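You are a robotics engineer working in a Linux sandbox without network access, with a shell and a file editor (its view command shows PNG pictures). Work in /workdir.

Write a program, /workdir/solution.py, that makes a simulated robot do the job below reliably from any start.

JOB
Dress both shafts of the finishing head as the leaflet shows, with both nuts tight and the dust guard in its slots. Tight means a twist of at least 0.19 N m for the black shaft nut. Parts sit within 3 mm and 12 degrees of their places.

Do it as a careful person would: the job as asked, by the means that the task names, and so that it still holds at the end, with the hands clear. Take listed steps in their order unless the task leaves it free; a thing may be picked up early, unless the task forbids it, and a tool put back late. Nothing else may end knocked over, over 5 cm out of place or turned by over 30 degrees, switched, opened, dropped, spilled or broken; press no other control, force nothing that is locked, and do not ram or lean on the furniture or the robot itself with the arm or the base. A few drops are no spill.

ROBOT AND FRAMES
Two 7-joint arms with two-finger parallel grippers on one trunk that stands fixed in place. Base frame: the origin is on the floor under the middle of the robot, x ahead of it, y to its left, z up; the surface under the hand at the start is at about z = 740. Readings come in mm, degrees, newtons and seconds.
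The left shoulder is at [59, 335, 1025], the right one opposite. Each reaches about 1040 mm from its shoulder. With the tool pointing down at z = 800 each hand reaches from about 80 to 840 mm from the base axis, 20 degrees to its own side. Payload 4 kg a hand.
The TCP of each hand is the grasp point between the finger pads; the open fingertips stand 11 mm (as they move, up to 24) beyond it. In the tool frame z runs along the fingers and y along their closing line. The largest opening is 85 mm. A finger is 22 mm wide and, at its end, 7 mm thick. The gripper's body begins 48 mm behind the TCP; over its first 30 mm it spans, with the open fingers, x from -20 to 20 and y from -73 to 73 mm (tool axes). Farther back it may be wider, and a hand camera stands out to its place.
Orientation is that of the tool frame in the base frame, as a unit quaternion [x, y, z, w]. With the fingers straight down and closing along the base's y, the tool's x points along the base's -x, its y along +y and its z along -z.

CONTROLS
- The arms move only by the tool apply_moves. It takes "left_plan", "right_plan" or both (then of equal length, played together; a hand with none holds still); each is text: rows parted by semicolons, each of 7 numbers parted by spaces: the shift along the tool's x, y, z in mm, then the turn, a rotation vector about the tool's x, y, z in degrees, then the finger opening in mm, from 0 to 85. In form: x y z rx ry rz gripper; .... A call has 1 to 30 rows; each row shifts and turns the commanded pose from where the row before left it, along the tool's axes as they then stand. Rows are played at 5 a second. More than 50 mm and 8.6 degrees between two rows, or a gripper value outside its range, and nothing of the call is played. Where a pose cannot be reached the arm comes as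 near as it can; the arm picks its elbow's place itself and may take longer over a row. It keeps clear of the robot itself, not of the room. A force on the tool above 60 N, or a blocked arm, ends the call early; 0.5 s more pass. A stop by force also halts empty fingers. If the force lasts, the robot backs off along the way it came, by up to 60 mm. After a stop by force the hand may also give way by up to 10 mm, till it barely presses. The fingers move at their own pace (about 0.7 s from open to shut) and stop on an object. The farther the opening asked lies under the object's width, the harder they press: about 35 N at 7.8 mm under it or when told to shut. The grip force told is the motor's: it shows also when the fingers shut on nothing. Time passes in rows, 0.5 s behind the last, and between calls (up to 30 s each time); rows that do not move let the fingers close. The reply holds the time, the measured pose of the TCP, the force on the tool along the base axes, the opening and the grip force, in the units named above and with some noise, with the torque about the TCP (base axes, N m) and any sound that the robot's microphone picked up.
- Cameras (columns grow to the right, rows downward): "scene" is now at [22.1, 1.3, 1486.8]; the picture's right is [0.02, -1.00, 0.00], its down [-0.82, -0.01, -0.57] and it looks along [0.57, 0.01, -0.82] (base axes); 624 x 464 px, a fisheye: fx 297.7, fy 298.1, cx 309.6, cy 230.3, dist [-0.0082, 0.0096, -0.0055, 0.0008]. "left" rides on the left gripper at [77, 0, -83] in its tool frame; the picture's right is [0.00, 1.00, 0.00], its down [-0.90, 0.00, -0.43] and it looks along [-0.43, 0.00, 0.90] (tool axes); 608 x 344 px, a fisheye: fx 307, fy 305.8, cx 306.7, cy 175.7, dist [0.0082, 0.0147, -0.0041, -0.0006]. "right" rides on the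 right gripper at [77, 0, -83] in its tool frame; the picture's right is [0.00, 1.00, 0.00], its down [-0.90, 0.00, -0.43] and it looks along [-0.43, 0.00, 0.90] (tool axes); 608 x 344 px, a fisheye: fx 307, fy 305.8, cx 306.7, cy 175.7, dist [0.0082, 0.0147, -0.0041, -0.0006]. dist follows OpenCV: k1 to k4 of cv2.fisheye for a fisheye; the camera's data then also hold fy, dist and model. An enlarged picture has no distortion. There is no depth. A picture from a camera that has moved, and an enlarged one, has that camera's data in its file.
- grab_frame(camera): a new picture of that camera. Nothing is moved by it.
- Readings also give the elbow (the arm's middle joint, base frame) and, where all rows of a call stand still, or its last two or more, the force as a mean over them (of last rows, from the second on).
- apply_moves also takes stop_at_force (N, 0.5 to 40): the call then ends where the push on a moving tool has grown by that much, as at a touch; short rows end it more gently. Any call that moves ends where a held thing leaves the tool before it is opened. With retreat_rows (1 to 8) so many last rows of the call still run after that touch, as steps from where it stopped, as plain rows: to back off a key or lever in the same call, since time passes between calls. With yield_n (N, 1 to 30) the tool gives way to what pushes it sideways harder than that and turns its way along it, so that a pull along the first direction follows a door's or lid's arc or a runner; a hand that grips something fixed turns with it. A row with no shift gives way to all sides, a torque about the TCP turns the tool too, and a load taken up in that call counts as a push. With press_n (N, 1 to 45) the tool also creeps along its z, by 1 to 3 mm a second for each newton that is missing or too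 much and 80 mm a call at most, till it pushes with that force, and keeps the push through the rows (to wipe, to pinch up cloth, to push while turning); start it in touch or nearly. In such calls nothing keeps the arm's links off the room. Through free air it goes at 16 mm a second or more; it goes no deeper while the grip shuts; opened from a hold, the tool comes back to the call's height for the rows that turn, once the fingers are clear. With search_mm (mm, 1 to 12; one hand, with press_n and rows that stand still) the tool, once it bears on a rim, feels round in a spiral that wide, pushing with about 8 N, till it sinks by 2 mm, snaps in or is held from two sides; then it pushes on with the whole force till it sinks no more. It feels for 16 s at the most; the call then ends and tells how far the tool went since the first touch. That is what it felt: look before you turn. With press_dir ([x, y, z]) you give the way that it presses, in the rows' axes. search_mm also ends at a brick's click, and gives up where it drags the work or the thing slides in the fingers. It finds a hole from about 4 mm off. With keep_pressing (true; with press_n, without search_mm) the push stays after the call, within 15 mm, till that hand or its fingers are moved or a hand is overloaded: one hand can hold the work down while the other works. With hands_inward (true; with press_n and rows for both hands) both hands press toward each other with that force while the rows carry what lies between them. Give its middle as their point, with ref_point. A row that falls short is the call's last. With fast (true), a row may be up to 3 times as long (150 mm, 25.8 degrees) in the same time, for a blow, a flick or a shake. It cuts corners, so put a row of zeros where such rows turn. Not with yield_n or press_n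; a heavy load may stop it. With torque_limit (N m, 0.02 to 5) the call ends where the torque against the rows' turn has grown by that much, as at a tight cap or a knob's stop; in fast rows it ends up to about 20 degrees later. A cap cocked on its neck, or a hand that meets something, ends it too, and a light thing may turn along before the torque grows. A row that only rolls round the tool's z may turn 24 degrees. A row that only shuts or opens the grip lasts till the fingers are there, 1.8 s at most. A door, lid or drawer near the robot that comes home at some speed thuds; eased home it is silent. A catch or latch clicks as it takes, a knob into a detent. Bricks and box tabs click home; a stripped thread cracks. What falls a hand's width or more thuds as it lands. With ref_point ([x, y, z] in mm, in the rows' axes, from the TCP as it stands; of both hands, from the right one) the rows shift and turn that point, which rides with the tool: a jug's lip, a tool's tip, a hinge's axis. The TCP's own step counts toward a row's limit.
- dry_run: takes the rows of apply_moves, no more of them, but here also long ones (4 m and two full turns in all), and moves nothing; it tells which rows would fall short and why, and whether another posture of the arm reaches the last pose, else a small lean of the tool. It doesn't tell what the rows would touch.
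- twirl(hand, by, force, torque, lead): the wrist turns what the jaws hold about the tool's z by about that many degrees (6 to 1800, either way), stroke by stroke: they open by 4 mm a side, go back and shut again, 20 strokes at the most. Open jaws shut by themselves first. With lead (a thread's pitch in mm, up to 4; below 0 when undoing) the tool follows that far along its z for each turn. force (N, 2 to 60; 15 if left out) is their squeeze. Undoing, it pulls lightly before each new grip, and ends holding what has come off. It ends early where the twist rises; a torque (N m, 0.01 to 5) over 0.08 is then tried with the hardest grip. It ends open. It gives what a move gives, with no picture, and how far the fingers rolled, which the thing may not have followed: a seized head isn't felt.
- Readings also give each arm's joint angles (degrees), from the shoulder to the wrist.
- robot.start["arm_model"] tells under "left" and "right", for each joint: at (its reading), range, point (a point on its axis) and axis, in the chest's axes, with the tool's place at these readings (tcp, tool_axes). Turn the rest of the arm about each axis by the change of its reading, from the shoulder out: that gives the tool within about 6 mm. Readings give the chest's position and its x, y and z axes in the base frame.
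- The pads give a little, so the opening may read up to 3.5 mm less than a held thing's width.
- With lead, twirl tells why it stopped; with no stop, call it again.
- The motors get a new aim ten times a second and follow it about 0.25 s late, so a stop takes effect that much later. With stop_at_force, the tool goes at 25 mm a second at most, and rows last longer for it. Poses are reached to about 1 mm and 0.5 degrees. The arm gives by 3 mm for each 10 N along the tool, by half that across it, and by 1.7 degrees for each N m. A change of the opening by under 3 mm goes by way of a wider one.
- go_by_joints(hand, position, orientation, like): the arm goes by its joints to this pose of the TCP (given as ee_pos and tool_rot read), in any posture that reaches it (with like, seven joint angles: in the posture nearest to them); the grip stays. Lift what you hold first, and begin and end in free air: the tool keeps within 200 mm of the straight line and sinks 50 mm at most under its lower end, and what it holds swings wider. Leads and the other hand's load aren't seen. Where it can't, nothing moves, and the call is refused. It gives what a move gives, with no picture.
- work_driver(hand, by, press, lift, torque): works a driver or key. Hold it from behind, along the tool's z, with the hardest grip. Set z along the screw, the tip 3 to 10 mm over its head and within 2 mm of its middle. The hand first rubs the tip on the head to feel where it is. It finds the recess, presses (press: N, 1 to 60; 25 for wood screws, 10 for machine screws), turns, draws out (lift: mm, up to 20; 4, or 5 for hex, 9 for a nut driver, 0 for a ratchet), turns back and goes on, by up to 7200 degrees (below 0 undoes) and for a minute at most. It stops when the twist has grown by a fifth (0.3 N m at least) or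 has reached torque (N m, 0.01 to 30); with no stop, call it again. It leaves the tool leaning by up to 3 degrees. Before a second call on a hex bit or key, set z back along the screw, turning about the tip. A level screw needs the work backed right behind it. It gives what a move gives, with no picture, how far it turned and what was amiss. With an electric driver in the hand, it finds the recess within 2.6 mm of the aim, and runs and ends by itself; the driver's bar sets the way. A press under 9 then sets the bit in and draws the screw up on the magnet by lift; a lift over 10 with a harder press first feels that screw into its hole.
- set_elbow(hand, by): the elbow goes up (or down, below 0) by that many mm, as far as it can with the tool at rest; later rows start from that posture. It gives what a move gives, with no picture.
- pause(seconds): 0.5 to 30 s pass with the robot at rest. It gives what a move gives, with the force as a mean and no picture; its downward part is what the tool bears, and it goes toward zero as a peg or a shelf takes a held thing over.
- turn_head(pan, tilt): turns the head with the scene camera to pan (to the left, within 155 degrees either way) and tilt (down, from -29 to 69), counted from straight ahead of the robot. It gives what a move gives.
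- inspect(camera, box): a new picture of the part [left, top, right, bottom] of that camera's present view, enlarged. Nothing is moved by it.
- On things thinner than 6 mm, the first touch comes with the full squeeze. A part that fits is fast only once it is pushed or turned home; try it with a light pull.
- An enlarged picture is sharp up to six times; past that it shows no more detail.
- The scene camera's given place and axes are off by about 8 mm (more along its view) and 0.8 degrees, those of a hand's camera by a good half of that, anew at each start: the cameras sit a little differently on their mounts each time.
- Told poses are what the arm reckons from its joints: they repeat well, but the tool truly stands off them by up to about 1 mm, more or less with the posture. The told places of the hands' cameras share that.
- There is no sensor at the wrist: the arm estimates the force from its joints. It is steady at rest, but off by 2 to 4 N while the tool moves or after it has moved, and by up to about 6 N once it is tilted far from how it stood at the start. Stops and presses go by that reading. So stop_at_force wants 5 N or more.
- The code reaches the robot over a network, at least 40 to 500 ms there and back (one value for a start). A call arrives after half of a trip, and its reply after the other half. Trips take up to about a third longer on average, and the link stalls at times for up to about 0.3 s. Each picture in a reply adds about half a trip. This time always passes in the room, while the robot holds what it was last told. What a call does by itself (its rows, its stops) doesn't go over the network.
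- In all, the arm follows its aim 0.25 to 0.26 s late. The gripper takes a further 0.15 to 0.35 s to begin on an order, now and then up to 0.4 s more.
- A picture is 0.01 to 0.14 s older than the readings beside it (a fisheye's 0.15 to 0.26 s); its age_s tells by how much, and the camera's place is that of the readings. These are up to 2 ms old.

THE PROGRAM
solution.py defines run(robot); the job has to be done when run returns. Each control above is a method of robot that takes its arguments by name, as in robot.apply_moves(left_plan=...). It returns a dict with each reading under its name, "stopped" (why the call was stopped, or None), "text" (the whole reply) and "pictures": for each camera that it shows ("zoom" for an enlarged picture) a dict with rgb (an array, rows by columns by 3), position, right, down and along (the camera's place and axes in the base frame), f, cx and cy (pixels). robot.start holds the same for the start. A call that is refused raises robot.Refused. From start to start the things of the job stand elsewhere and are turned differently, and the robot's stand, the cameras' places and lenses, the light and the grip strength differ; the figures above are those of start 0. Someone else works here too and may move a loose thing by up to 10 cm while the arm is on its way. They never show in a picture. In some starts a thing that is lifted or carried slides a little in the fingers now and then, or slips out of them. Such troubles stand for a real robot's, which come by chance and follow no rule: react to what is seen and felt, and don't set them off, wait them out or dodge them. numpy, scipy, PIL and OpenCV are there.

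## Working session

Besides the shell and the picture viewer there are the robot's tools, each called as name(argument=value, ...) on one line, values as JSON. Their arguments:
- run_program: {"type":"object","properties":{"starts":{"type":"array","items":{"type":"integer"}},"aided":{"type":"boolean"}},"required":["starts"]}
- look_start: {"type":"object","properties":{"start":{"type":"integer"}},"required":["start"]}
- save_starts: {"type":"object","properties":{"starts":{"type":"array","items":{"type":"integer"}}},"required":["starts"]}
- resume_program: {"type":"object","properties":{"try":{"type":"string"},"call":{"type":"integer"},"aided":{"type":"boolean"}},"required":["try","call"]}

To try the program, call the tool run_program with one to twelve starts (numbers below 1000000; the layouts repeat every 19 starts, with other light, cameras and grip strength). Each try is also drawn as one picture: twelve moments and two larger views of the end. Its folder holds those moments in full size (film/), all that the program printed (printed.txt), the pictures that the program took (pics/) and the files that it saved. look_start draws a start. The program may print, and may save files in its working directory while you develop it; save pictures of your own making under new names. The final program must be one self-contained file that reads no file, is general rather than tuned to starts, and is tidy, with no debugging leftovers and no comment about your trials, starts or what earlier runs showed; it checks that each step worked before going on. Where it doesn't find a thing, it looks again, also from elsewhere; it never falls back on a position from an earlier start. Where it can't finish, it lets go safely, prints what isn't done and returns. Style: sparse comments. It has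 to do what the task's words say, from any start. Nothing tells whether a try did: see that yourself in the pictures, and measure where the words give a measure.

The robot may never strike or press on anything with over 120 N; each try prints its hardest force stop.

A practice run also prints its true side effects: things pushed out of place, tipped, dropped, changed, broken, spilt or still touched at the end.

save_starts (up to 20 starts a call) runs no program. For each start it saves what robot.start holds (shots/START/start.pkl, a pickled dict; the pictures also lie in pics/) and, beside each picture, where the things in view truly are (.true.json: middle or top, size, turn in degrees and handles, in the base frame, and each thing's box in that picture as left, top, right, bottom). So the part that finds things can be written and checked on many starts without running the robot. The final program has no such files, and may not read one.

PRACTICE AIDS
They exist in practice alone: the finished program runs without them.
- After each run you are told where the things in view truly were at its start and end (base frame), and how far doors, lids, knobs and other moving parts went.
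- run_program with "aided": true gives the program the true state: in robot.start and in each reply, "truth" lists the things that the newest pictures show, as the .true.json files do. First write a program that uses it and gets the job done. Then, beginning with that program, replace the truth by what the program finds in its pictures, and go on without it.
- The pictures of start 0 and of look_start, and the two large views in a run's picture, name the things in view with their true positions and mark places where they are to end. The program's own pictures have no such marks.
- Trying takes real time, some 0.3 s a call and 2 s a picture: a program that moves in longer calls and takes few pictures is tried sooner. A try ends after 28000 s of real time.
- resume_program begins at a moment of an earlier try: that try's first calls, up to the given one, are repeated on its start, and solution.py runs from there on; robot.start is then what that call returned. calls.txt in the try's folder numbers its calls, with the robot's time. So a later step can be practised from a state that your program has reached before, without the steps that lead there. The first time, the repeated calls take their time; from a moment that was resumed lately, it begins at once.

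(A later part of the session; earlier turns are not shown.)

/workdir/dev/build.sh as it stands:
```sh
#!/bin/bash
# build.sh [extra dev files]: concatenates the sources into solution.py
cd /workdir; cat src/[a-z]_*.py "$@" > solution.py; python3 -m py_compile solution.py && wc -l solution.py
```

```bash
cd /workdir; cat src/g_job.py src/h_job.py
```

```text
# ---------------------------------------------------------------- moving and looking

# Views of the head for calibrating a hand camera: turn toward the arm's side, lean, place of the camera.
HEAD_VIEWS = [(25, 40, (-20, 30, 330)), (0, 20, (-90, 70, 350)), (-40, 40, (0, 0, 330)), (-75, 30, (-30, 40, 340)),
              (0, 55, (-70, 0, 330)), (50, 30, (0, -20, 340)), (-20, 45, (-40, 50, 340)), (-55, 20, (20, 0, 360)),
              (10, 10, (-40, 30, 370))]
SWEEP = [(170, -110), (170, 110), (110, -290), (110, 290), (-100, -290), (-100, 290), (-130, -100), (-130, 100),
         (0, -190), (0, 190), (260, -250), (0, -420)]


class Worker:
    """Both arms and the head, and what they know of the bench."""

    def __init__(self, robot):
        self.link = Link(robot)
        self.scene = Eye(self.link, 'scene')
        self.arms = [Arm(self.link, side) for side in SIDES]
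        self.bench = Bench()
        self.planner = Planner(self.bench)

    def travel(self, arm, ways, skip=None):
        """Bring the hand to the start of one of these ways, in a posture that serves for the rest of it."""
        for other in self.arms:
            if other is not arm:
                self.park(other)
        ways, shape = list(islice(ways, 10)), arm.shape()
        for way in ways[:3]:
            legs = self.planner.route(arm, way, shape, skip)
            if legs and arm.reaches(legs + way[1:]):
                return self.arrive(arm, legs)
        for again in (False, True):
            descents = (descent for way in ways for descent in islice(self.planner.descents(arm, way, shape, skip), 2))
            for posture, legs in islice(descents, 8):
                self.park(arm) if again else self.rise(arm)
                if arm.hop(legs[0], posture):
                    return self.arrive(arm, legs[1:])
        raise Trouble(f'the {arm.name} arm finds no clear way')

    @staticmethod
    def arrive(arm, legs):
        reply = arm.glide(*legs, speed=0.7 if arm.load else 1)
        arm.rest()
        if reply['stopped'] or arm.pose.gap(legs[-1])[0] > 8:
            raise Trouble(f'the {arm.name} arm did not arrive: {reply["stopped"]}')

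    def rise(self, arm):
        if arm.aim.p[2] < HOP_Z - 5:
            ways = filter(arm.reaches, self.planner.exits(arm, arm.aim, HOP_Z, arm.shape(), None))
            arm.glide(*next(ways, [lifted(arm.aim, HOP_Z)]), speed=0.7 if arm.load else 1)

    def park(self, arm):
        """Put an arm aside; from nearer by where the robot finds no way."""
        spot = Pose([430, arm.sign * 720, BENCH_Z + HOP_Z + 10], attitude(arm.sign * 45, 25))
        pose = arm.frame.inv() @ spot
        for _ in range(5):
            if arm.parked:
                return
            self.rise(arm)
            arm.parked = any(arm.hop(pose, posture) for posture in arm.chain.postures(spot, np.zeros(7)))
            nearer = arm.aim.toward(pose, 0.25)
            if not arm.parked and arm.reaches([nearer]):
                arm.glide(nearer)
        raise Trouble(f'the {arm.name} arm finds no way aside')

    def prepare(self):
        """Clear the view, find the head, the leaflet, the guard and the parts, and calibrate the hand cameras."""
        for arm in self.arms:
            arm.glide(lifted(arm.aim, BENCH_Z + HOP_Z + 10))
            self.park(arm)
        self.find_station()
        for arm in self.arms:
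            arm.frame = self.scene.frame
        for arm in self.arms:
            self.calibrate(arm)
        self.survey()

    def scene_views(self):
        return [self.scene.look(grid([-220, 230], [y - 190, y + 190], [TABLE_Z])) for y in (230, 0, -230)]

    def find_station(self):
        for pan, tilt in ((0, 55), (0, 48), (-15, 52), (15, 52), (0, 62)):
            self.link('turn_head', pan=pan, tilt=tilt)
            self.scene.frame = Pose()
            head = find_head(self.scene.glance())
            if head is None:
                continue
            self.link('turn_head', pan=bearing(head), tilt=bearing([np.hypot(*head[:2]) - 20, 733]))
            self.scene.frame = Pose(head)
            self.scene.glance()
            views = self.scene_views()
            found = match(views[1], station_outline, [spin(turn) for turn in (-3, 0, 3)], 60, 0.5)[0]
            found = refine(views, station_outline, found, converge(6, 0.4, 14), (30, 30, 20, 2, 2, 5))
            if np.mean([support(view, station_outline, found) for view in views]) < 0.5:
                continue
            self.scene.frame = self.scene.frame @ found
            guard = find_guard(self.scene.look(CLIPS.out(1.5 * GUARD.hull)), CLIPS, (1, 10, 0.5, 0.5, 5, 1))
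            self.bench.guard = Part(GUARD, guard)
            self.bench.leaflet = find_leaflet(self.scene.look(grid([170, 330], [-150, 400], [TABLE_Z, 300])))
            if guard and self.bench.leaflet:
                return
        raise Trouble('the finishing head, its guard or its leaflet is not to be seen')

    def calibrate(self, arm):
        """Fit the head's place and the camera's mount together to views from several sides."""
        views, out = [], bearing(-arm.shoulder)
        arm.frame = Pose(arm.frame.p, rot([0, 0, bearing(arm.frame.axes[:, 0])]))
        for turn, lean, place in HEAD_VIEWS:
            axes = attitude(out + arm.sign * turn, lean)
            try:
                self.travel(arm, [[Pose(np.multiply(place, [1, arm.sign, 1]) - axes @ arm.lens.p, axes)]])
            except Trouble:
                continue
            views.append(arm.look(np.vstack([grid([-25, 70], [-95, 95], [30]), grid([-12, 12], [-80, 80], [190])])))
            for seed in views if len(views) >= 5 else []:
                head, good = fit_head(views, seed)
                if good >= 5 or good == 4 and len(views) > 6:
                    arm.frame, arm.mount = arm.frame @ head, seed.mount
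                    return
        raise Trouble(f'the {arm.name} hand camera does not make out the finishing head')

    def survey(self):
        for arm in self.arms:
            self.park(arm)
        self.scene.glance()
        for view in self.scene_views():
            self.bench.survey(view)

    def vantage(self, arm, target, radius, distance, slants, taken=(), skip=None):
        """Bring the hand's camera to where it sees target."""
        self.travel(arm, ([pose] for pose in self.planner.sights(arm, target, radius, distance, slants, taken, skip)))

    def nearest_arm(self, point):
        """The arm that reaches a point with the least strain."""
        def strain(arm):
            out = bearing(point - arm.shoulder)
            return min(arm.strain(Pose(point + 80 * UP, attitude(out + turn, 35))) for turn in range(-90, 91, 30))
        return min(self.arms, key=lambda arm: strain(arm) + 0.3 * arm.parked)

    def search(self, kind):
        """Look from the head, then with the hands from place to place, till a part of this kind is found."""
        def found():
            return any(part.credit > 0.4 for part in self.bench.loose(kind))

        self.survey()
        for x, y in SWEEP:
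            if found():
                return
            spot = np.array([x, y, 0.0])
            arm = self.nearest_arm(spot)
            try:
                self.vantage(arm, spot, 50, 250, (0, 20))
            except Trouble:
                continue
            self.bench.survey(arm.look_at(spot, 150))
        if not found():
            raise Trouble(f'no {kind.name} is to be found')

    def examine(self, arm, part):
        """Look at a part and its neighbours, then at the part from a second side; the part as it now lies."""
        kind, arm.opening = part.kind, 85
        self.vantage(arm, part.middle, kind.radius, 230, (20, 35), skip=part)
        views = [arm.look_at(part.middle, 120)]
        seen = [other for other in self.bench.survey(views[0]) if other.kind is kind]
        if seen and part not in seen:
            part = min(seen, key=lambda other: np.linalg.norm(other.middle - part.middle))
        self.vantage(arm, part.middle, kind.radius, 150 + kind.radius, (0, 25), views, part)
        views.append(arm.look_at(part.middle, kind.radius + 35))
        credit, pose = identify(views, colour_mask(views[1], kind), kind, part.middle, 22, 0.6)
        if credit < 0.4:
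            if part in self.bench.parts:
                self.bench.parts.remove(part)
            raise Trouble(f'the {kind.name} is not where it was')
        flat = angle_between(pose.z, UP) < 1
        part.credit, pose = settle(views, kind, pose, FLAT_SLACK if flat else (4, 4, 4, 20, 20, 20))
        part.pose = grounded(kind, pose)
        if part not in self.bench.parts:
            self.bench.parts.append(part)
        return part


# ---------------------------------------------------------------- the job

TIGHT = 0.32                        # N m
GUARD_OPENING = 28
SQUEEZE = 10                        # how far under a part's width the fingers are told to close


class Job(Worker):
    def __init__(self, robot):
        super().__init__(robot)
        self.left = [f'the {kind.name} on the {side} shaft' for step in STEPS for side, kind in zip(SIDES, step)]
        self.left.append('the dust guard in its slots')
        self.offered = False        # whether the part in turn may be on its shaft

    def work(self):
        self.prepare()
        for step in STEPS:
            for side, kind in zip(SIDES, step):
                self.persist(self.fit, kind, side)
        self.persist(self.fit_guard)

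    def persist(self, task, *arguments):
        """Try a task till it reports that it is done."""
        troubles = []
        for _ in range(16):
            try:
                if task(*arguments):
                    self.left.pop(0)
                    return
            except Trouble as trouble:
                troubles.append(str(trouble))
                self.free_hands()
                if troubles.count(troubles[-1]) > 4:
                    raise
        raise Trouble('it took too many attempts')

    def fit(self, kind, side):
        """Make one move toward getting a part onto a shaft; whether it is now in its place."""
        seat = shaft(side, self.bench.seat(side))
        pose = self.inspect_shaft(kind, side) if self.offered else None
        if pose and kind is NUT:
            self.tighten(side, pose.p[2])
        elif pose is None or pose.p[2] > seat.p[2] + 3:
            self.offered = pose is not None
            self.bring(self.bench.note(kind, pose, 1) if pose else self.choose(kind, side), side)
            return False
        self.bench.stacks[side].append(Part(kind, seat))
        self.offered = False
        return True

    def bring(self, part, side):
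        plan = self.planner.plan(self.arms, [part], side)
        if plan is None:
            return self.drag(part, side)
        self.pick(plan)
        if plan.relay:
            self.set_down(plan.arm, side)
        else:
            self.offered = True
            self.thread(plan.arm, side)

    def choose(self, kind, side):
        """Find the handiest part of this kind and look at it closely."""
        if not self.bench.loose(kind):
            self.search(kind)
        parts = self.bench.loose(kind)
        plan = self.planner.plan(self.arms, parts, side)
        part = plan.part if plan else parts[0]
        return self.examine(plan.arm if plan else self.nearest_arm(part.middle), part)

    def drag(self, part, side):
        way = self.planner.drag(self.arms, part, side)
        if way is None:
            raise Trouble(f'the {part.kind.name} cannot be gripped where it lies')
        arm, opening, pose, pull = way
        arm.grip(opening)
        self.travel(arm, [[pose.shifted(60 * UP), pose, pose.shifted(pull)]])
        arm.glide(pose.shifted(12 * UP), speed=0.6)
        arm.feel(pose.shifted(-3 * UP), 5)
        arm.glide(arm.aim.shifted(1.5 * UP))
        arm.feel(arm.aim.shifted(pull), 12)
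        arm.glide(arm.aim.shifted(60 * UP), speed=0.6)
        part.pose = part.pose.shifted(pull)

    def pick(self, plan):
        arm, part, (above, near, grip) = plan.arm, plan.part, plan.approach
        width = 2 * part.kind.grip_radius
        arm.opening = min(85, width + SPARE)
        part.failed.append(grip)
        self.travel(arm, [plan.approach])
        arm.glide(near)
        if arm.feel(grip, 9) and arm.pose.gap(grip)[0] > 2.5:
            arm.glide(near, above)
            raise Trouble(f'the fingers met something on the way to the {part.kind.name}')
        arm.grip(width - SQUEEZE)
        if not arm.holds(width):
            arm.grip(width + SPARE)
            arm.glide(near, above)
            raise Trouble(f'the fingers missed the {part.kind.name}')
        self.bench.parts.remove(part)
        arm.load = plan.load
        arm.glide(near, speed=0.3)
        arm.glide(above, speed=0.5)
        self.check_hold(arm, part.middle)

    def check_hold(self, arm, below=None):
        """Raise if the load has gone; it is then expected on the bench below."""
        kind = arm.load.kind
        if not arm.holds(2 * kind.grip_radius):
            below = arm.pose.p * [1, 1, 0] if below is None else below
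            arm.load = None
            self.bench.note(kind, Pose([*below[:2], 0]), 0.2)
            raise Trouble(f'the {kind.name} slipped out of the fingers')

    def carry(self, arm, goals, height):
        """Bring the load to this height over one of goals, so that the hand can follow it down."""
        grip = arm.load.held.inv()
        try:
            self.travel(arm, ([lifted(goal, height) @ grip, goal @ grip] for goal in goals))
        finally:
            self.check_hold(arm)

    def regard_load(self, arm):
        """See how the load sits in the fingers."""
        kind, expected = arm.load.kind, arm.pose @ arm.load.held
        view = arm.look_at(expected.out(kind.middle), kind.radius + 14)
        fit, pose = find_held(view, kind, expected)
        self.check_hold(arm)
        if fit < 0.4:
            raise Trouble(f'the {kind.name} sits askew in the fingers')
        arm.load = Load(kind, arm.pose.inv() @ pose)

    def hover(self, arm, side):
        turns = range(0, 360, 10 if arm.load.kind.bore else 90)
        self.carry(arm, (goal for _, goal in self.planner.on_shaft(arm, arm.load, side, turns)), tip(side) + HOVER)

    def align(self, arm, side):
        """Set the load true to the shaft, just over its tip; returns the load's pose there."""
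        self.regard_load(arm)
        kind, seen = arm.load.kind, arm.pose @ arm.load.held
        turn = bearing(seen.axes[:, 0] - np.cross(UP, seen.axes[:, 1]))
        start = shaft(side, tip(side) + 8) @ spin(turn if kind.bore else 90 * round(turn / 90))
        poses = [pose @ arm.load.held.inv() for pose in (lifted(start, tip(side) + HOVER), start)]
        if arm.follow(arm.joints, arm.aim, poses) is None:
            raise Trouble(f'the {kind.name} has turned too far in the fingers')
        arm.glide(*poses, speed=0.5)
        return start

    def thread(self, arm, side):
        """Slide the load down a shaft, a nut to the start of its thread, and let it go."""
        kind = arm.load.kind
        self.hover(arm, side)
        for _ in range(4):
            low = self.planner.depth(arm.load, side, bearing(self.align(arm, side).axes[:, 0]))
            enough = low + 3.5 if kind is NUT else max(low + 1, min(low + 8, SQUARE_TOP[side] - 1.5))
            for force in (8, 12):
                if arm.level > low + 1.5 and arm.feel(arm.aim.shifted((low - arm.level) * UP), force):
                    if force < 12 and arm.level > enough:
                        arm.wiggle(7, 2.5)
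            self.check_hold(arm)
            up = arm.aim.shifted((tip(side) + HOVER - arm.level) * UP)
            if arm.level < enough:
                arm.grip(2 * kind.grip_radius + SPARE)
                arm.load = None
                arm.glide(up, speed=0.7)
                return
            arm.glide(up, speed=0.4)
            arm.rest()
        raise Trouble(f'the {kind.name} does not go down the {side} shaft')

    def inspect_shaft(self, kind, side):
        """The pose of a part of this kind above a shaft's stack, or None."""
        seat, views = shaft(side, self.bench.seat(side)), []
        arm = self.nearest_arm(seat.p)
        arm.opening = 85
        for _ in range(3):
            distance = max(190, tip(side) - seat.p[2] + 130)
            self.vantage(arm, seat.out(kind.middle), kind.radius / 2, distance, (28, 45), views)
            span = np.array([-1, 1]) * max(kind.radius, 40)
            views.append(arm.look(seat.out(grid(span, span, [0, 50 if not views else tip(side) - seat.p[2] + 40]))))
            fit, pose = find_on_shaft(views[-1], kind, seat, tip(side))
            if fit > 0.5:
                return pose
        return None

    def tighten(self, side, level):
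        """Twirl the nut at this level down its stud till it is tight."""
        grip, seat = grip_pose(NUT, 0), shaft(side, self.bench.seat(side))
        ways = [[shaft(side, z) @ spin(turn) @ grip for z in (tip(side) + HOVER, level)] for turn in HEADINGS]
        arm = min(self.arms, key=lambda arm: min(arm.strain(way[0]) for way in ways) + 0.5 * arm.parked)
        arm.opening = 2 * NUT.radius + 18
        self.travel(arm, sorted(ways, key=lambda way: arm.strain(way[0])))
        try:
            for _ in range(8):
                arm.glide(shaft(side, level) @ spin(bearing(arm.aim.axes[:, 0])) @ grip, speed=0.4)
                tight = 'torque asked for' in arm.twirl(720, TIGHT)
                arm.grip(arm.opening)
                fit, pose = find_on_shaft(arm.look_at(seat.p + 14 * UP, 40), NUT, seat, tip(side))
                if fit < 0.45:
                    break
                level = pose.p[2]
                if tight and level < seat.p[2] + 3.5:
                    return
                if tight:
                    arm.twirl(-180, 2 * TIGHT)
                    arm.grip(arm.opening)
        finally:
            arm.glide(lifted(arm.aim, tip(side) + HOVER + grip.p[2]))
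        raise Trouble(f'the nut does not come tight on the {side} shaft')

    def set_down(self, arm, side):
        """Put the load on a free patch of the board."""
        kind = arm.load.kind
        self.carry(arm, (goal for _, goal in self.planner.on_board(arm, arm.load, side)), 50)
        arm.glide(arm.aim.shifted(-35 * UP), speed=0.6)
        arm.feel(arm.aim.shifted(-16 * UP), 7)
        self.bench.note(kind, arm.pose @ arm.load.held, 0.5)
        arm.grip(2 * kind.grip_radius + SPARE)
        arm.load = None
        arm.glide(arm.aim.shifted(60 * UP))

    def free_hands(self):
        """Put down what a hand still holds."""
        for arm in self.arms:
            if arm.load and arm.load.kind is GUARD:
                self.stand_guard(arm, CLIPS)
            elif arm.load:
                self.set_down(arm, 'left' if arm.pose.p[1] > 0 else 'right')

    def finish(self):
        self.free_hands()
        for arm in self.arms:
            self.park(arm)

    def see_guard(self, guess, slack, arm=None):
        """Find the guard in the scene camera, past the shafts and the hand that holds it."""
        view = self.scene.look(guess.out(GUARD.middle + 1.3 * (GUARD.hull - GUARD.middle)))
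        for hull in self.bench.shaft_hulls() + [corners(HOUSING)]:
            view.paint(view.open, hull)
        for *point, radius in hand_points(arm.opening) if arm else []:
            view.paint(view.open, arm.pose.out(point) + (radius + 5) * circle(1, 0, 8)[:, :3] @ view.camera.axes.T)
        return find_guard(view, guess, slack)

    def fit_guard(self):
        """Move the guard from where it stands to its slots; whether it was found there."""
        for arm in self.arms:
            self.park(arm)
        guard = self.bench.guard
        for guess in (guard.pose, SLOTS, CLIPS):
            if pose := self.see_guard(guess, (0.5, 10, 10, 3, 3, 0.5)):
                guard.pose = pose
                break
        else:
            raise Trouble('the dust guard is not to be seen')
        if np.linalg.norm(guard.pose.out(GUARD.hull) - SLOTS.out(GUARD.hull), axis=1)[:4].max() < 3:
            return True
        self.stand_guard(self.take_guard(), SLOTS)
        return False

    def take_guard(self):
        hand = hand_points(GUARD_OPENING)
        for _, (arm, load, way) in islice(self.planner.guard_plans(self.arms), 25):
            if any(self.planner.descents(arm, way, hand)):
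                break
        else:
            raise Trouble('the dust guard is out of reach')
        arm.opening = GUARD_OPENING
        self.travel(arm, [way])
        if arm.feel(way[1], 7) and arm.pose.gap(way[1])[0] > 3:
            arm.glide(way[0])
            raise Trouble('the fingers met something on the way to the dust guard')
        arm.grip(0)
        if arm.reading('width') < 1:
            arm.grip(GUARD_OPENING)
            arm.glide(way[0])
            raise Trouble('the fingers missed the dust guard')
        arm.load = load
        arm.glide(way[2], speed=0.2)
        return arm

    def stand_guard(self, arm, place):
        """Lower the held guard with its tabs into the slots or the clips, and let go."""
        for _ in range(4):
            arm.glide(lifted(place, SLOT_Z + 10) @ arm.load.held.inv(), speed=0.3)
            arm.rest()
            if seen := self.see_guard(arm.pose @ arm.load.held, (0.3, 10, 5, 3, 0.2, 0.2), arm):
                arm.load = Load(GUARD, arm.pose.inv() @ seen)
            arm.glide(lifted(place, SLOT_Z + 6) @ arm.load.held.inv(), speed=0.3)
            if arm.feel(place.shifted(-UP) @ arm.load.held.inv(), 6) and arm.level > place.p[2] + 3:
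                arm.wiggle(8, 3)
            if arm.level < place.p[2] + 3:
                break
        else:
            raise Trouble('the dust guard does not go into its slots')
        arm.grip(2 * GUARD.grip_radius + SPARE)
        arm.load, self.bench.guard.pose = None, place
        arm.glide(arm.aim.shifted(40 * UP), speed=0.5)


def run(robot):
    job = Job(robot)
    for stage in (job.work, job.finish):
        try:
            stage()
        except Trouble as trouble:
            print(f'Stopped because {trouble}.')
    print('Not done: ' + '; '.join(job.left) + '.' if job.left else 'The finishing head is dressed.')
```

```bash
cd /workdir; bash dev/build.sh dev/xd.py dev/xs.py; cat src/a_geom.py src/b_models.py
```

```text
2042 solution.py
"""Dress both shafts of the finishing head, tighten the nuts and fit the dust guard."""
from dataclasses import dataclass, field
from itertools import islice

import cv2
import numpy as np
from scipy.spatial.transform import Rotation

UP = np.array([0.0, 0.0, 1.0])
SIDES = {'left': 1, 'right': -1}


# ---------------------------------------------------------------- geometry (mm, degrees)

def unit(v):
    return v / np.maximum(np.linalg.norm(v, axis=-1, keepdims=True), 1e-12)


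def rot(vector):
    return cv2.Rodrigues(np.radians(np.asarray(vector, float)))[0]


def rotvec(matrix):
    return Rotation.from_matrix(matrix).as_rotvec(degrees=True)


def wrap(angle, period=360):
    return (angle + period / 2) % period - period / 2


def angle_between(a, b):
    return np.degrees(np.arccos(np.clip(unit(a) @ unit(b), -1, 1)))


def bearing(v):
    return np.degrees(np.arctan2(v[1], v[0]))


def tipping(axis):
    """The least rotation that takes the vertical to this axis."""
    hinge = np.cross(UP, axis)
    if np.linalg.norm(hinge) < 1e-9:
        hinge = np.array([1.0, 0, 0])
    return rot(unit(hinge) * angle_between(UP, axis))


def attitude(heading, lean):
    """Tool axes with the camera toward heading and the fingers leaning that way too."""
    return rot([0, 0, heading]) @ rot([0, -lean, 0]) @ np.diag([1.0, -1, -1])


class Pose:
    def __init__(self, p=(0, 0, 0), axes=None):
        self.p = np.array(p, float)
        self.axes = np.eye(3) if axes is None else axes

    def __matmul__(self, other):
        return Pose(self.out(other.p), self.axes @ other.axes)

    def inv(self):
        return Pose(-self.p @ self.axes, self.axes.T)

    def out(self, points):
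        return np.asarray(points, float) @ self.axes.T + self.p

    def into(self, points):
        return (np.asarray(points, float) - self.p) @ self.axes

    def shifted(self, by):
        return Pose(self.p + by, self.axes)

    def toward(self, other, share):
        turn = rot(share * rotvec(self.axes.T @ other.axes))
        return Pose(self.p + share * (other.p - self.p), self.axes @ turn)

    def gap(self, other):
        return np.linalg.norm(self.p - other.p), np.linalg.norm(rotvec(self.axes.T @ other.axes))

    @property
    def z(self):
        return self.axes[:, 2]


def spin(angle):
    return Pose(axes=rot([0, 0, angle]))


def circle(radius, z, count, x=0.0, y=0.0):
    """Edge samples: rows of point and tangent."""
    a = (np.arange(count) + 0.3) * 2 * np.pi / count
    c, s = np.cos(a), np.sin(a)
    return np.c_[x + radius * c, y + radius * s, z + 0 * a, -s, c, 0 * a]


def segment(a, b, count):
    a, b = np.array(a, float), np.array(b, float)
    share = 0.08 + 0.84 * (np.arange(count) + 0.5) / count
    return np.c_[a + share[:, None] * (b - a), np.tile(unit(b - a), (count, 1))]


def rectangle(x, y, z, half_x, half_y, count):
    ends = [(x + i * half_x, y + j * half_y, z) for i, j in ((1, 1), (-1, 1), (-1, -1), (1, -1))]
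    return np.vstack([segment(ends[k - 1], ends[k], count) for k in range(4)])


def grid(*values):
    return np.stack(np.meshgrid(*values), -1).reshape(-1, len(values)).astype(float)


def corners(box):
    return grid(*zip(*box))


def box_distance(points, low, high):
    d = np.maximum(np.asarray(low) - points, points - np.asarray(high))
    return np.linalg.norm(np.maximum(d, 0), axis=-1) + np.minimum(d.max(-1), 0)


def cylinder_distance(points, radius, low, high):
    a = np.hypot(points[..., 0], points[..., 1]) - radius
    b = np.maximum(low - points[..., 2], points[..., 2] - high)
    return np.hypot(np.maximum(a, 0), np.maximum(b, 0)) + np.minimum(np.maximum(a, b), 0)


# ---------------------------------------------------------------- shapes of the kit

RAY_STEPS = np.array([0.7, 1.5, 3, 5, 8, 12, 17, 23, 30, 40])


@dataclass(eq=False)
class Kind:
    """A part turned about its z axis; its origin is the middle of its underside."""
    name: str
    colour: str
    profile: list                   # (radius, z) up the outside
    bore: float = 0                 # radius of a round hole; 0 for the square one
    marks: list = field(default_factory=list)
    rough: float = 0                # unevenness of the rim
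    hub: bool = False               # gripped by a raised hub
    reversible: bool = True

    def __post_init__(self):
        self.radii, self.levels = np.array(self.profile, float).T
        self.radius, self.height = self.radii.max(), self.levels[-1]
        self.grip_radius = self.radii[-1] if self.hub else self.radius
        self.grip_floor = self.levels[-2] if self.hub else 0.0
        self.middle = np.array([0, 0, self.height / 2])
        rings = [(r, z, self.rough if r > self.radius - 4 else 0) for r, z in self.profile]
        rings += [(r, z, 0) for r, z in self.marks]
        if self.bore:
            rings += [(self.bore + 0.7, z, 0) for z in (0, self.height)]
            rings += [(self.bore, z, 0) for z in (0.8, self.height - 0.8)]
        edges = [(circle(r, z, 24 if r < 12 else 40), rough) for r, z, rough in rings]
        self.edges = np.vstack([np.c_[e, np.full(len(e), rough)] for e, rough in edges])
        square = np.vstack([rectangle(0, 0, z, 6.7, 6.7, 10) for z in (0, self.height)])
        self.square = np.c_[square, np.zeros(len(square))]
        shell = self.profile + [(share * self.radii[0], 0) for share in (0.5, 0.75)]
        self.hull = np.vstack([circle(r, z, 20)[:, :3] for r, z in shell])

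    def solid(self, points):
        r, z = np.hypot(points[..., 0], points[..., 1]), points[..., 2]
        if self.bore:
            wall = r > self.bore + 0.9 * (abs(z - self.height / 2) > self.height / 2 - 0.8) + 0.1
        else:
            wall = abs(points[..., :2]).max(-1) > 6.8
        outer = np.interp(z, self.levels + 1e-3 * np.arange(len(self.levels)), self.radii)
        return wall & (r < outer - 0.1) & (z > 0.1) & (z < self.height - 0.1)

    def outline(self, eye, square=True):
        """Edge samples seen from eye: point, tangent, unevenness."""
        edges = [self.edges]
        if square and not self.bore:
            edges.append(self.square)
        reach = np.hypot(*eye[:2])
        if reach > 2 * self.radius:
            low, high = self.levels[self.radii == self.radius][[0, -1]]
            for sign in (1, -1):
                turn = rot([0, 0, bearing(eye) + sign * np.degrees(np.arccos(self.radius / reach))])
                side = segment(turn @ [self.radius, 0, low], turn @ [self.radius, 0, high], 5)
                edges.append(np.c_[side, np.full(5, self.rough)])
        edges = np.vstack(edges)
        rays = edges[:, None, :3] + RAY_STEPS[:, None] * unit(eye - edges[:, :3])[:, None]
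        return edges[~self.solid(rays).any(1)]

    def round_outline(self, eye):
        return self.outline(eye, square=False)

    def distance(self, points):
        if not self.hub:
            return cylinder_distance(points, self.radius, 0, self.height)
        return np.minimum(cylinder_distance(points, self.radius, 0, self.grip_floor),
                          cylinder_distance(points, self.grip_radius, 0, self.height))


def puck(radius, height, chamfer):
    return [(radius - chamfer, 0), (radius, chamfer), (radius, height - chamfer), (radius - chamfer, height)]


def wheel(name, colour, radius, thickness, marks=(), rough=0.0):
    profile = puck(radius, thickness, 3) + [(16, thickness), (16, thickness + 12)]
    return Kind(name, colour, profile, marks=[(16, 0), *marks], rough=rough, hub=True, reversible=False)


FLANGE = Kind('steel flange', 'steel', puck(24, 9, 0.9), bore=9.1)
SPACER = Kind('orange spacer', 'orange', puck(16, 12, 0.8), bore=9)
RED = Kind('red scouring drum', 'red', puck(29, 32, 1), marks=[(16, 0), (16, 32)])
BLUE = Kind('blue scouring drum', 'blue', puck(29, 32, 1), marks=[(16, 0), (16, 32)])
BRASS = Kind('brass edge burnisher', 'brass', puck(27, 18, 1), marks=[(16, 0), (16, 18)])
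BRISTLE = wheel('black bristle wheel', 'dark', 51, 20, [(30, 0), (30, 20.8)], 1.0)
MOP = wheel('white cloth mop', 'cream', 47, 18, [(r, z) for r in (24, 32, 40) for z in (0, 18)], 1.0)
FELT = wheel('green felt wheel', 'green', 40, 16)
NUT = Kind('black shaft nut', 'dark', [(12, 0), (12, 5), (17.6, 5), (17.6, 15.2), (17, 16)], bore=5.2,
           rough=0.4, reversible=False)

# The leaflet's steps 2 to 9: what goes on the left (scour) and the right (polish) shaft.
STEPS = [(FLANGE, FLANGE), (RED, BRISTLE), (SPACER, SPACER), (BLUE, MOP),
         (SPACER, SPACER), (BRASS, FELT), (FLANGE, FLANGE), (NUT, NUT)]
KIT = [kind for step in STEPS for kind in step]

# The head's frame: on the board midway between the shafts, x toward the guard.
BENCH_Z = 754
SHAFT_Y, COLLAR_Z = 68, 40
SQUARE_TOP = {'left': 160, 'right': 168}
STUD = 21.3
THREAD, PITCH = 10.3, 1.5           # a nut meets the thread this far over its stack
SLOT_X, SLOT_Y, SLOT_Z = 59, 50, 28
BOARD = ((-160, -360, -14), (140, 360, 0))
PLATE = ((-51, -125, 0), (67, 125, 8))
HOUSING = ((-33, -105, 0), (33, 105, 34))
TABLE = ((-220, -1200, -54), (600, 400, -14))
TRAY = ((50, -640, -14), (420, -390, 12))
TABLE_Z = BOARD[0][2]
CLIPS, SLOTS = Pose([107, 0, 0]), Pose([SLOT_X, 0, 9])      # the guard in its rack, and where it belongs
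LEAFLET_STAND = ((0, -211, 0), (200, 211, 301))       # along the leaning sheet, with its back leg
LEAFLET_LEAN = 30.5


def head_outline(eye):
    edges, blockers = [], []
    for side, sign in SIDES.items():
        y, top = sign * SHAFT_Y, SQUARE_TOP[side]
        edges += [circle(20, COLLAR_Z, 40, y=y), circle(4, top + STUD, 20, y=y),
                  rectangle(0, y, top, 6, 6, 4),
                  rectangle(SLOT_X, sign * SLOT_Y, SLOT_Z, 6.6, 12.1, 5),
                  rectangle(SLOT_X, sign * SLOT_Y, SLOT_Z, 2.4, 8.2, 5)]
        edges += [segment((i, y + j, COLLAR_Z), (i, y + j, top), 10) for i in (-6, 6) for j in (-6, 6)]
        blockers += [((-5.8, y - 5.8, 0), (5.8, y + 5.8, top - 0.1)),
                     ((-4.5, y - 4.5, 0), (4.5, y + 4.5, top + STUD - 1))]
    edges = np.vstack(edges)
    rays = edges[:, None, :3] + np.arange(2, 170, 4)[:, None] * unit(eye - edges[:, :3])[:, None]
    hidden = np.any([(box_distance(rays, *box) < 0).any(1) for box in blockers], axis=0)
    return np.c_[edges, np.zeros(len(edges))][~hidden]


class Guard:
    """The dust guard, standing on its two tabs across x."""
    name, height, grip_radius = 'dust guard', 104.5, 2.2
    box = (-2.5, -100, 0), (2.5, 100, height)
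    hull, middle = corners(box), np.mean(box, 0)

    def distance(self, points):
        return box_distance(points, *self.box)

    def outline(self, eye):
        near = 2.5 * np.sign(eye[0])
        edges = [segment((x, -92, self.height), (x, 92, self.height), 30) for x in (-2.5, 2.5)]
        edges += [segment((near, a, 19), (near, b, 19), 8) for a, b in ((-92, -60), (-40, 40), (60, 92))]
        for sign in (1, -1):
            faces = (near, -near) if sign * eye[1] > 100 else (near,)
            edges += [segment((x, sign * 100, 27), (x, sign * 100, 96), 20) for x in faces]
            corner = circle(8, 0, 24)[:6]
            edges += [np.c_[np.full(6, x), sign * (92 + corner[:, 0]), self.height - 8 + corner[:, 1],
                            np.zeros(6), sign * corner[:, 3], corner[:, 4]] for x in faces]
            edges += [segment((near, sign * y, 3), (near, sign * y, 18), 4) for y in (42, 58)]
        edges = np.vstack(edges)
        return np.c_[edges, np.full(len(edges), 0.2)]


GUARD = Guard()


def leaflet_outline(eye):
    ends = [(0, y, z) for y, z in ((-211, 0), (211, 0), (211, 301), (-211, 301))]
    return np.c_[np.vstack([segment(ends[k - 1], ends[k], 40) for k in range(4)]), np.ones(160)]


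def station_outline(eye):
    tops = [rectangle(*np.mean(box, 0)[:2], box[1][2], *np.ptp(box, axis=0)[:2] / 2, count)
            for box, count in ((BOARD, 40), (PLATE, 12))]
    edges = np.vstack(tops)
    return np.vstack([np.c_[edges, np.full(len(edges), 0.5)], head_outline(eye)])


# ---------------------------------------------------------------- shape of the hand

PAD_HALF = 11


def finger_tip(opening):
    """How far the fingertips stand beyond the TCP."""
    return np.sqrt(57.5 ** 2 - (opening / 2 - 5.5) ** 2) - 33


def finger_corners(opening, sign):
    tip = finger_tip(opening)
    pad = grid([-12, 12], sign * (opening / 2 + np.array([-0.5, 8])), [tip + 1, tip - 38])
    link = grid([-14, 14], sign * (opening / 2 + np.array([0, 30])), [tip - 38, tip - 50])
    return np.vstack([pad, link])


def box_points(xs, ys, zs, spacing):
    """Rows of point and radius over the faces of a box."""
    points = grid(*[np.linspace(a, b, 2 + int(abs(b - a) / spacing - 1e-6)) for a, b in (xs, ys, zs)])
    faces = ((points == points.min(0)) | (points == points.max(0))).any(1)
    return np.c_[points[faces], np.zeros(faces.sum())]


def finger_points(opening):
    tip, y = finger_tip(opening), opening / 2
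    one = np.vstack([box_points((-PAD_HALF, PAD_HALF), (y, y + 7.5), (tip - 7, tip), 7.5),
                     box_points((-PAD_HALF, PAD_HALF), (y, y + 13), (tip - 38, tip - 8), 10)])
    return np.vstack([one, one * [1, -1, 1, 1]])


def body_points(opening):
    tip, y = finger_tip(opening), opening / 2
    knuckles = np.array([(0, y + 14, tip - 48, 16), (0, y / 2 + 37, -52, 15), (0, y / 2 + 20, -50, 20),
                         (0, y / 4 + 48, -76, 15)])
    palm = box_points((-20, 20), (-36, 36), (-100, -49), 11)
    camera = box_points((-12, 12), (-12, 12), (-12, 12), 9)
    camera[:, :3] = Pose([82, 0, -94], rot([0, -25, 0])).out(camera[:, :3])
    rest = [(0, 0, -z, 40) for z in range(130, 250, 28)] + [(0, 0, -270, 50), (0, 0, -310, 55)]
    rest += [(36 * np.cos(a), 36 * np.sin(a), -103, 3) for a in np.arange(14) * np.pi / 7]
    rest += [(-40, 0, -94, 19), (-40, 0, -108, 19), (45, 0, -116, 7), (58, 0, -109, 7)]
    rest += [(56, side, -148, 19) for side in (-30, 0, 30)]
    return np.vstack([knuckles, knuckles * [1, -1, 1, 1], palm, camera, rest])


def hand_points(opening):
    """The hand as rows of point and radius, with a margin round its body."""
    return np.vstack([finger_points(opening), body_points(opening) + [0, 0, 0, 4]])
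```

run_program(starts=[4,5,12,15], aided=true)

```text
start 4: the program ran to its end; ended at 1479 s after 869 calls; force stops 0; side effects: finisher flange06 was dropped, not set down; finisher flange00 was dropped, not set down; picture: runs/025_start4/film.png
truly, at the start (base frame, mm): steel flange middle [509.0, -138.0, 758.0], turned 76.0 degrees; red scouring drum middle [749.0, 197.0, 770.0], turned 3.0 degrees; orange spacer middle [549.0, -64.0, 760.0], turned -172.0 degrees; blue scouring drum middle [538.0, 344.0, 766.0], turned -135.0 degrees; orange spacer middle [660.0, -262.0, 760.0], turned 141.0 degrees; brass edge burnisher middle [657.0, 323.0, 763.0], turned -6.0 degrees; steel flange middle [540.0, 191.0, 758.0], turned 47.0 degrees; steel flange middle [674.0, 145.0, 758.0], turned 163.0 degrees; black bristle wheel middle [765.0, -321.0, 770.0], turned 154.0 degrees; orange spacer middle [831.0, -214.0, 746.0], turned -90.0 degrees; white cloth mop middle [540.0, -414.0, 764.0], turned 40.0 degrees; orange spacer middle [829.0, -123.0, 746.0], turned -42.0 degrees; green felt wheel middle [543.0, -265.0, 768.0], turned 116.0 degrees; steel flange middle [524.0, 84.0, 758.0], turned 120.0 degrees; yellow dust guard middle [772.0, -30.0, 806.0], turned -90.0 degrees; black shaft nut middle [495.0, -63.0, 755.0], turned -168.0 degrees
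truly, at the end (base frame, mm): steel flange middle [633.0, 36.0, 768.0], turned 82.0 degrees; red scouring drum middle [702.0, 51.0, 819.0], turned -11.0 degrees; orange spacer middle [676.0, -83.0, 841.0], turned 168.0 degrees; blue scouring drum middle [701.0, 50.0, 863.0], turned 76.0 degrees; orange spacer middle [702.0, 51.0, 885.0], turned 153.0 degrees; brass edge burnisher middle [701.0, 50.0, 900.0], turned -10.0 degrees; steel flange middle [620.0, 37.0, 758.0], turned 135.0 degrees; steel flange middle [702.0, 50.0, 798.0], turned 142.0 degrees; black bristle wheel middle [675.0, -83.0, 819.0], turned 169.0 degrees; white cloth mop middle [675.0, -83.0, 862.0], turned 79.0 degrees; green felt wheel middle [675.0, -83.0, 903.0], turned 79.0 degrees; steel flange middle [675.0, -83.0, 798.0], turned 79.0 degrees; yellow dust guard middle [772.0, -30.0, 806.0], turned -90.0 degrees; black shaft nut middle [494.0, -63.0, 755.0], turned -167.0 degrees; black shaft nut middle [766.0, -187.0, 762.0], turned -180.0 degrees
[348 576s cpu67 p59] dragplan [164.  -92.9  -8. ] ('right', np.float64(0.0), array([ 0.2,  0.6, -0.7]), array([ 0.2, -0.8, -0.6]), array([ 20. , -34.6,   0. ]))
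[466 779s cpu80 p73] TROUBLE the steel flange slipped out of the fingers
[527 881s cpu88 p81] TROUBLE the left arm did not arrive: stopped in row 11 (left hand): the held thing left the tool; the commanded pose is now the measured one
[527 881s cpu88 p81] TROUBLE the steel flange slipped out of the fingers
[758 1266s cpu131 p120] dragplan [-44.8  66.3   4.7] None
[758 1266s cpu131 p120] TROUBLE the steel flange cannot be gripped where it lies
[840 1392s cpu153 p134] dragplan [-32.4  65.7  15.5] None
[840 1392s cpu153 p134] TROUBLE the steel flange cannot be gripped where it lies
[848 1414s cpu165 p136] dragplan [-31.8  65.7  15.1] None
[848 1414s cpu165 p136] TROUBLE the steel flange cannot be gripped where it lies
[858 1440s cpu179 p138] dragplan [-32.4  65.2  15.7] None
[858 1440s cpu179 p138] TROUBLE the steel flange cannot be gripped where it lies
[866 1466s cpu195 p140] dragplan [-32.3  65.7  15.5] None
[866 1466s cpu195 p140] TROUBLE the steel flange cannot be gripped where it lies
Stopped because the steel flange cannot be gripped where it lies.
Not done: the steel flange on the left shaft; the steel flange on the right shaft; the black shaft nut on the left shaft; the black shaft nut on the right shaft; the dust guard in its slots.
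[869 1479s cpu195 p140] end

start 5: the program ran to its end; ended at 560 s after 376 calls; force stops 0; side effects: finisher spacer14 is still touched; picture: runs/025_start5/film.png
truly, at the start (base frame, mm): steel flange middle [355.0, 40.0, 758.0], turned -90.0 degrees; red scouring drum middle [554.0, 256.0, 770.0], turned -97.0 degrees; orange spacer middle [471.0, -349.0, 760.0], turned 156.0 degrees; blue scouring drum middle [329.0, 232.0, 770.0], turned -42.0 degrees; orange spacer middle [382.0, -133.0, 760.0], turned -165.0 degrees; brass edge burnisher middle [457.0, 286.0, 761.0], turned 79.0 degrees; steel flange middle [295.0, 128.0, 754.0], turned -106.0 degrees; steel flange middle [350.0, -33.0, 758.0], turned 115.0 degrees; black bristle wheel middle [594.0, -354.0, 770.0], turned 175.0 degrees; orange spacer middle [291.0, -127.0, 753.0], turned -151.0 degrees; white cloth mop middle [339.0, -436.0, 769.0], turned 162.0 degrees; orange spacer middle [454.0, -470.0, 746.0], turned -75.0 degrees; green felt wheel middle [312.0, -295.0, 768.0], turned -87.0 degrees; steel flange middle [528.0, 144.0, 758.0], turned 76.0 degrees; yellow dust guard middle [572.0, -80.0, 806.0], turned -90.0 degrees; black shaft nut middle [277.0, -18.0, 748.0], turned 155.0 degrees
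truly, at the end (base frame, mm): steel flange middle [465.0, -12.0, 798.0], turned -120.0 degrees; red scouring drum middle [465.0, -12.0, 819.0], turned 180.0 degrees; orange spacer middle [465.0, -12.0, 841.0], turned -164.0 degrees; blue scouring drum middle [329.0, 232.0, 770.0], turned -42.0 degrees; orange spacer middle [382.0, -133.0, 760.0], turned -165.0 degrees; brass edge burnisher middle [457.0, 286.0, 761.0], turned 79.0 degrees; steel flange middle [465.0, -148.0, 798.0], turned 10.0 degrees; steel flange middle [366.0, -85.0, 758.0], turned 117.0 degrees; black bristle wheel middle [465.0, -148.0, 819.0], turned -90.0 degrees; orange spacer middle [291.0, -127.0, 753.0], turned -151.0 degrees; white cloth mop middle [339.0, -436.0, 769.0], turned 162.0 degrees; orange spacer middle [431.0, -717.0, 1062.0], turned -57.0 degrees; green felt wheel middle [312.0, -295.0, 768.0], turned -87.0 degrees; steel flange middle [495.0, 62.0, 764.0], turned 67.0 degrees; yellow dust guard middle [572.0, -80.0, 806.0], turned -90.0 degrees; black shaft nut middle [277.0, -18.0, 748.0], turned 155.0 degrees
[60 100s cpu8 p17] TROUBLE the right arm finds no clear way
[92 162s cpu20 p24] TROUBLE the left arm did not arrive: stopped in row 11 (left hand): the held thing left the tool; the commanded pose is now the measured one
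[92 162s cpu20 p24] TROUBLE the steel flange slipped out of the fingers
[112 189s cpu28 p29] TROUBLE the steel flange is not where it was
[320 545s cpu58 p51] TROUBLE the right arm finds no way aside
[348 553s cpu59 p51] TROUBLE the right arm finds no way aside
Stopped because the right arm finds no way aside.
[376 560s cpu59 p51] TROUBLE the right arm finds no way aside
Stopped because the right arm finds no way aside.
Not done: the orange spacer on the right shaft; the blue scouring drum on the left shaft; the white cloth mop on the right shaft; the orange spacer on the left shaft; the orange spacer on the right shaft; the brass edge burnisher on the left shaft; the green felt wheel on the right shaft; the steel flange on the left shaft; the steel flange on the right shaft; the black shaft nut on the left shaft; the black shaft nut on the right shaft; the dust guard in its slots.
[376 560s cpu59 p51] end

start 12: the program ran to its end; ended at 1431 s after 625 calls; force stops 0; side effects: none; picture: runs/025_start12/film.png
truly, at the start (base frame, mm): steel flange middle [471.0, -129.0, 744.0], turned -42.0 degrees; red scouring drum middle [699.0, 125.0, 770.0], turned -47.0 degrees; orange spacer middle [660.0, -359.0, 760.0], turned -116.0 degrees; blue scouring drum middle [483.0, 167.0, 764.0], turned -80.0 degrees; orange spacer middle [751.0, -378.0, 760.0], turned -174.0 degrees; brass edge burnisher middle [489.0, 91.0, 758.0], turned -175.0 degrees; steel flange middle [594.0, 8.0, 758.0], turned -146.0 degrees; steel flange middle [680.0, 8.0, 758.0], turned 104.0 degrees; black bristle wheel middle [736.0, -498.0, 770.0], turned 76.0 degrees; white cloth mop middle [501.0, -496.0, 768.0], turned 76.0 degrees; orange spacer middle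 [845.0, -362.0, 746.0], turned -5.0 degrees; green felt wheel middle [560.0, -360.0, 768.0], turned -55.0 degrees; steel flange middle [745.0, 30.0, 758.0], turned -90.0 degrees; yellow dust guard middle [772.0, -180.0, 806.0], turned -90.0 degrees; black shaft nut middle [473.0, -33.0, 748.0], turned 124.0 degrees; black shaft nut middle [560.0, -176.0, 762.0], turned 77.0 degrees
truly, at the end (base frame, mm): steel flange middle [665.0, -248.0, 921.0], turned -53.0 degrees; red scouring drum middle [665.0, -111.0, 819.0], turned -90.0 degrees; orange spacer middle [665.0, -248.0, 841.0], turned -109.0 degrees; blue scouring drum middle [665.0, -111.0, 863.0], turned 180.0 degrees; orange spacer middle [665.0, -111.0, 885.0], turned -152.0 degrees; brass edge burnisher middle [665.0, -111.0, 900.0], turned 179.0 degrees; steel flange middle [665.0, -111.0, 913.0], turned -155.0 degrees; steel flange middle [665.0, -112.0, 798.0], turned 95.0 degrees; black bristle wheel middle [665.0, -247.0, 819.0], turned 89.0 degrees; white cloth mop middle [665.0, -247.0, 862.0], turned 88.0 degrees; orange spacer middle [665.0, -112.0, 841.0], turned 15.0 degrees; green felt wheel middle [665.0, -248.0, 902.0], turned -91.0 degrees; steel flange middle [665.0, -247.0, 798.0], turned -111.0 degrees; yellow dust guard middle [724.0, -180.0, 816.0], turned -90.0 degrees; black shaft nut middle [665.0, -248.0, 935.0], turned 114.0 degrees; black shaft nut middle [665.0, -112.0, 927.0], turned 100.0 degrees
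[34 49s cpu2 p15] TROUBLE the left arm finds no clear way
[38 54s cpu2 p16] TROUBLE the left arm finds no clear way
[348 607s cpu69 p64] dragplan [193.1 -80.6  -8. ] ('right', np.float64(0.0), array([ 0.5,  0.6, -0.6]), array([ 0.1, -0.7, -0.7]), array([ 30.6, -25.7,   0. ]))
The finishing head is dressed.
[625 1430s cpu104 p102] end

start 15: the program ran to its end; ended at 1377 s after 710 calls; force stops 0; side effects: finisher nut1 is still touched; picture: runs/025_start15/film.png
truly, at the start (base frame, mm): steel flange middle [279.0, 68.0, 744.0], turned 36.0 degrees; red scouring drum middle [535.0, 324.0, 770.0], turned -177.0 degrees; orange spacer middle [323.0, -346.0, 760.0], turned -108.0 degrees; blue scouring drum middle [333.0, 322.0, 770.0], turned 66.0 degrees; orange spacer middle [262.0, -189.0, 746.0], turned 78.0 degrees; brass edge burnisher middle [424.0, 300.0, 763.0], turned 135.0 degrees; steel flange middle [270.0, 153.0, 744.0], turned 57.0 degrees; steel flange middle [452.0, 180.0, 758.0], turned -90.0 degrees; black bristle wheel middle [615.0, -337.0, 768.0], turned -131.0 degrees; orange spacer middle [568.0, -160.0, 760.0], turned 3.0 degrees; white cloth mop middle [452.0, -409.0, 765.0], turned -19.0 degrees; orange spacer middle [471.0, -283.0, 760.0], turned -123.0 degrees; green felt wheel middle [360.0, -210.0, 768.0], turned -55.0 degrees; steel flange middle [573.0, 122.0, 758.0], turned 10.0 degrees; yellow dust guard middle [572.0, -30.0, 806.0], turned -90.0 degrees; black shaft nut middle [387.0, 175.0, 762.0], turned 117.0 degrees
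truly, at the end (base frame, mm): steel flange middle [464.0, -98.0, 921.0], turned -13.0 degrees; red scouring drum middle [465.0, 38.0, 819.0], turned -179.0 degrees; orange spacer middle [465.0, -98.0, 883.0], turned -79.0 degrees; blue scouring drum middle [465.0, 38.0, 863.0], turned 0.0 degrees; orange spacer middle [465.0, 39.0, 885.0], turned 108.0 degrees; brass edge burnisher middle [465.0, 38.0, 900.0], turned 90.0 degrees; steel flange middle [464.0, 39.0, 913.0], turned -43.0 degrees; steel flange middle [465.0, -97.0, 798.0], turned -57.0 degrees; black bristle wheel middle [465.0, -98.0, 819.0], turned -90.0 degrees; orange spacer middle [466.0, 38.0, 841.0], turned 3.0 degrees; white cloth mop middle [465.0, -98.0, 862.0], turned 1.0 degrees; orange spacer middle [465.0, -97.0, 841.0], turned -122.0 degrees; green felt wheel middle [465.0, -98.0, 902.0], turned 0.0 degrees; steel flange middle [464.0, 38.0, 798.0], turned -20.0 degrees; yellow dust guard middle [572.0, -30.0, 806.0], turned -90.0 degrees; black shaft nut middle [465.0, 38.0, 927.0], turned 98.0 degrees
[58 104s cpu8 p17] TROUBLE the right arm finds no clear way
[149 279s cpu33 p32] TROUBLE the red scouring drum is not where it was
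[409 764s cpu99 p70] dragplan [-41.4 329.4   6.8] ('left', np.float64(0.0), array([ 0.2, -0.6, -0.7]), array([-0.2, -0.8,  0.6]), array([ 30.6, -25.7,   0. ]))
[459 883s cpu110 p74] TROUBLE the left arm did not arrive: None
[654 1352s cpu135 p96] TROUBLE the right arm finds no way aside
[682 1365s cpu136 p96] TROUBLE the right arm finds no way aside
Stopped because the right arm finds no way aside.
[710 1377s cpu136 p96] TROUBLE the right arm finds no way aside
Stopped because the right arm finds no way aside.
Not done: the black shaft nut on the right shaft; the dust guard in its slots.
[710 1377s cpu136 p96] end
```

```bash
cd /workdir; ls runs/025_start4 | head -30; cat dev/lg.sh; grep -n "=====\|TROUBLE\|head " runs/025_start4/log.txt | cut -c1-200
```

```text
calls.txt
ck0067.pkl
ck0097.pkl
ck0130.pkl
ck0161.pkl
ck0192.pkl
ck0220.pkl
ck0248.pkl
ck0279.pkl
ck0310.pkl
ck0338.pkl
ck0385.pkl
ck0416.pkl
ck0447.pkl
film
film.png
log.txt
pics
printed.txt
solution.py
v006_guard.pkl
v023_ex0.pkl
v023_ex1.pkl
v024_held.pkl
v025_seat.pkl
v027_ex0.pkl
v027_ex1.pkl
v028_held.pkl
v029_seat.pkl
v031_ex0.pkl
#!/bin/bash
# lg.sh run from to : log lines between two call numbers
awk -v a=$2 -v b=$3 '{n=substr($1,2)+0} n>=a && n<=b && !/dry every/' /workdir/runs/$1/log.txt | sed -E 's/ cpu[0-9]+//; s/apply_moves/mv/; s/ +/ /g; s/\[ /[/g' | cut -c1-${4:-200}
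18:[35 50s cpu2 p12] head [-16.4 -11.4   9.3] tilt 0.0 yaw 1 2 [ 2.8 -6.5 -4.1] [0.66, 0.84, 0.12, 0.15, 0.22]
19:[35 50s cpu3 p12] head [-23.2  -5.3   4.6] tilt 0.0 yaw 0 5 [-0.6  1.5  0.9] [0.87, 0.85, 0.72, 0.84, 0.85]
35:[60 87s cpu4 p17] head [-22.5  -4.7   4.7] tilt 0.0 yaw 0 5 [-5.2  2.2 -3.2] [0.8, 0.87, 0.82, 0.81, 0.85]
40:[67 96s cpu11 p21] ===== the steel flange on the left shaft
67:[97 158s cpu14 p25] ===== the steel flange on the right shaft
97:[130 215s cpu20 p29] ===== the red scouring drum on the left shaft
125:[161 268s cpu22 p33] ===== the black bristle wheel on the right shaft
153:[192 319s cpu25 p37] ===== the orange spacer on the left shaft
178:[220 357s cpu27 p41] ===== the orange spacer on the right shaft
203:[248 399s cpu32 p45] ===== the blue scouring drum on the left shaft
231:[279 458s cpu39 p49] ===== the white cloth mop on the right shaft
259:[310 510s cpu45 p53] ===== the orange spacer on the left shaft
284:[338 550s cpu48 p57] ===== the orange spacer on the right shaft
327:[385 646s cpu69 p63] ===== the brass edge burnisher on the left shaft
355:[416 694s cpu73 p67] ===== the green felt wheel on the right shaft
383:[447 744s cpu78 p71] ===== the steel flange on the left shaft
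401:[466 779s cpu80 p73] TROUBLE the steel flange slipped out of the fingers
454:[527 881s cpu88 p81] TROUBLE the left arm did not arrive: stopped in row 11 (left hand): the held thing left the tool; the commanded pose is now the measured one
455:[527 881s cpu88 p81] TROUBLE the steel flange slipped out of the fingers
651:[758 1266s cpu131 p120] TROUBLE the steel flange cannot be gripped where it lies
722:[840 1392s cpu153 p134] TROUBLE the steel flange cannot be gripped where it lies
731:[848 1414s cpu165 p136] TROUBLE the steel flange cannot be gripped where it lies
742:[858 1440s cpu179 p138] TROUBLE the steel flange cannot be gripped where it lies
751:[866 1466s cpu195 p140] TROUBLE the steel flange cannot be gripped where it lies
```

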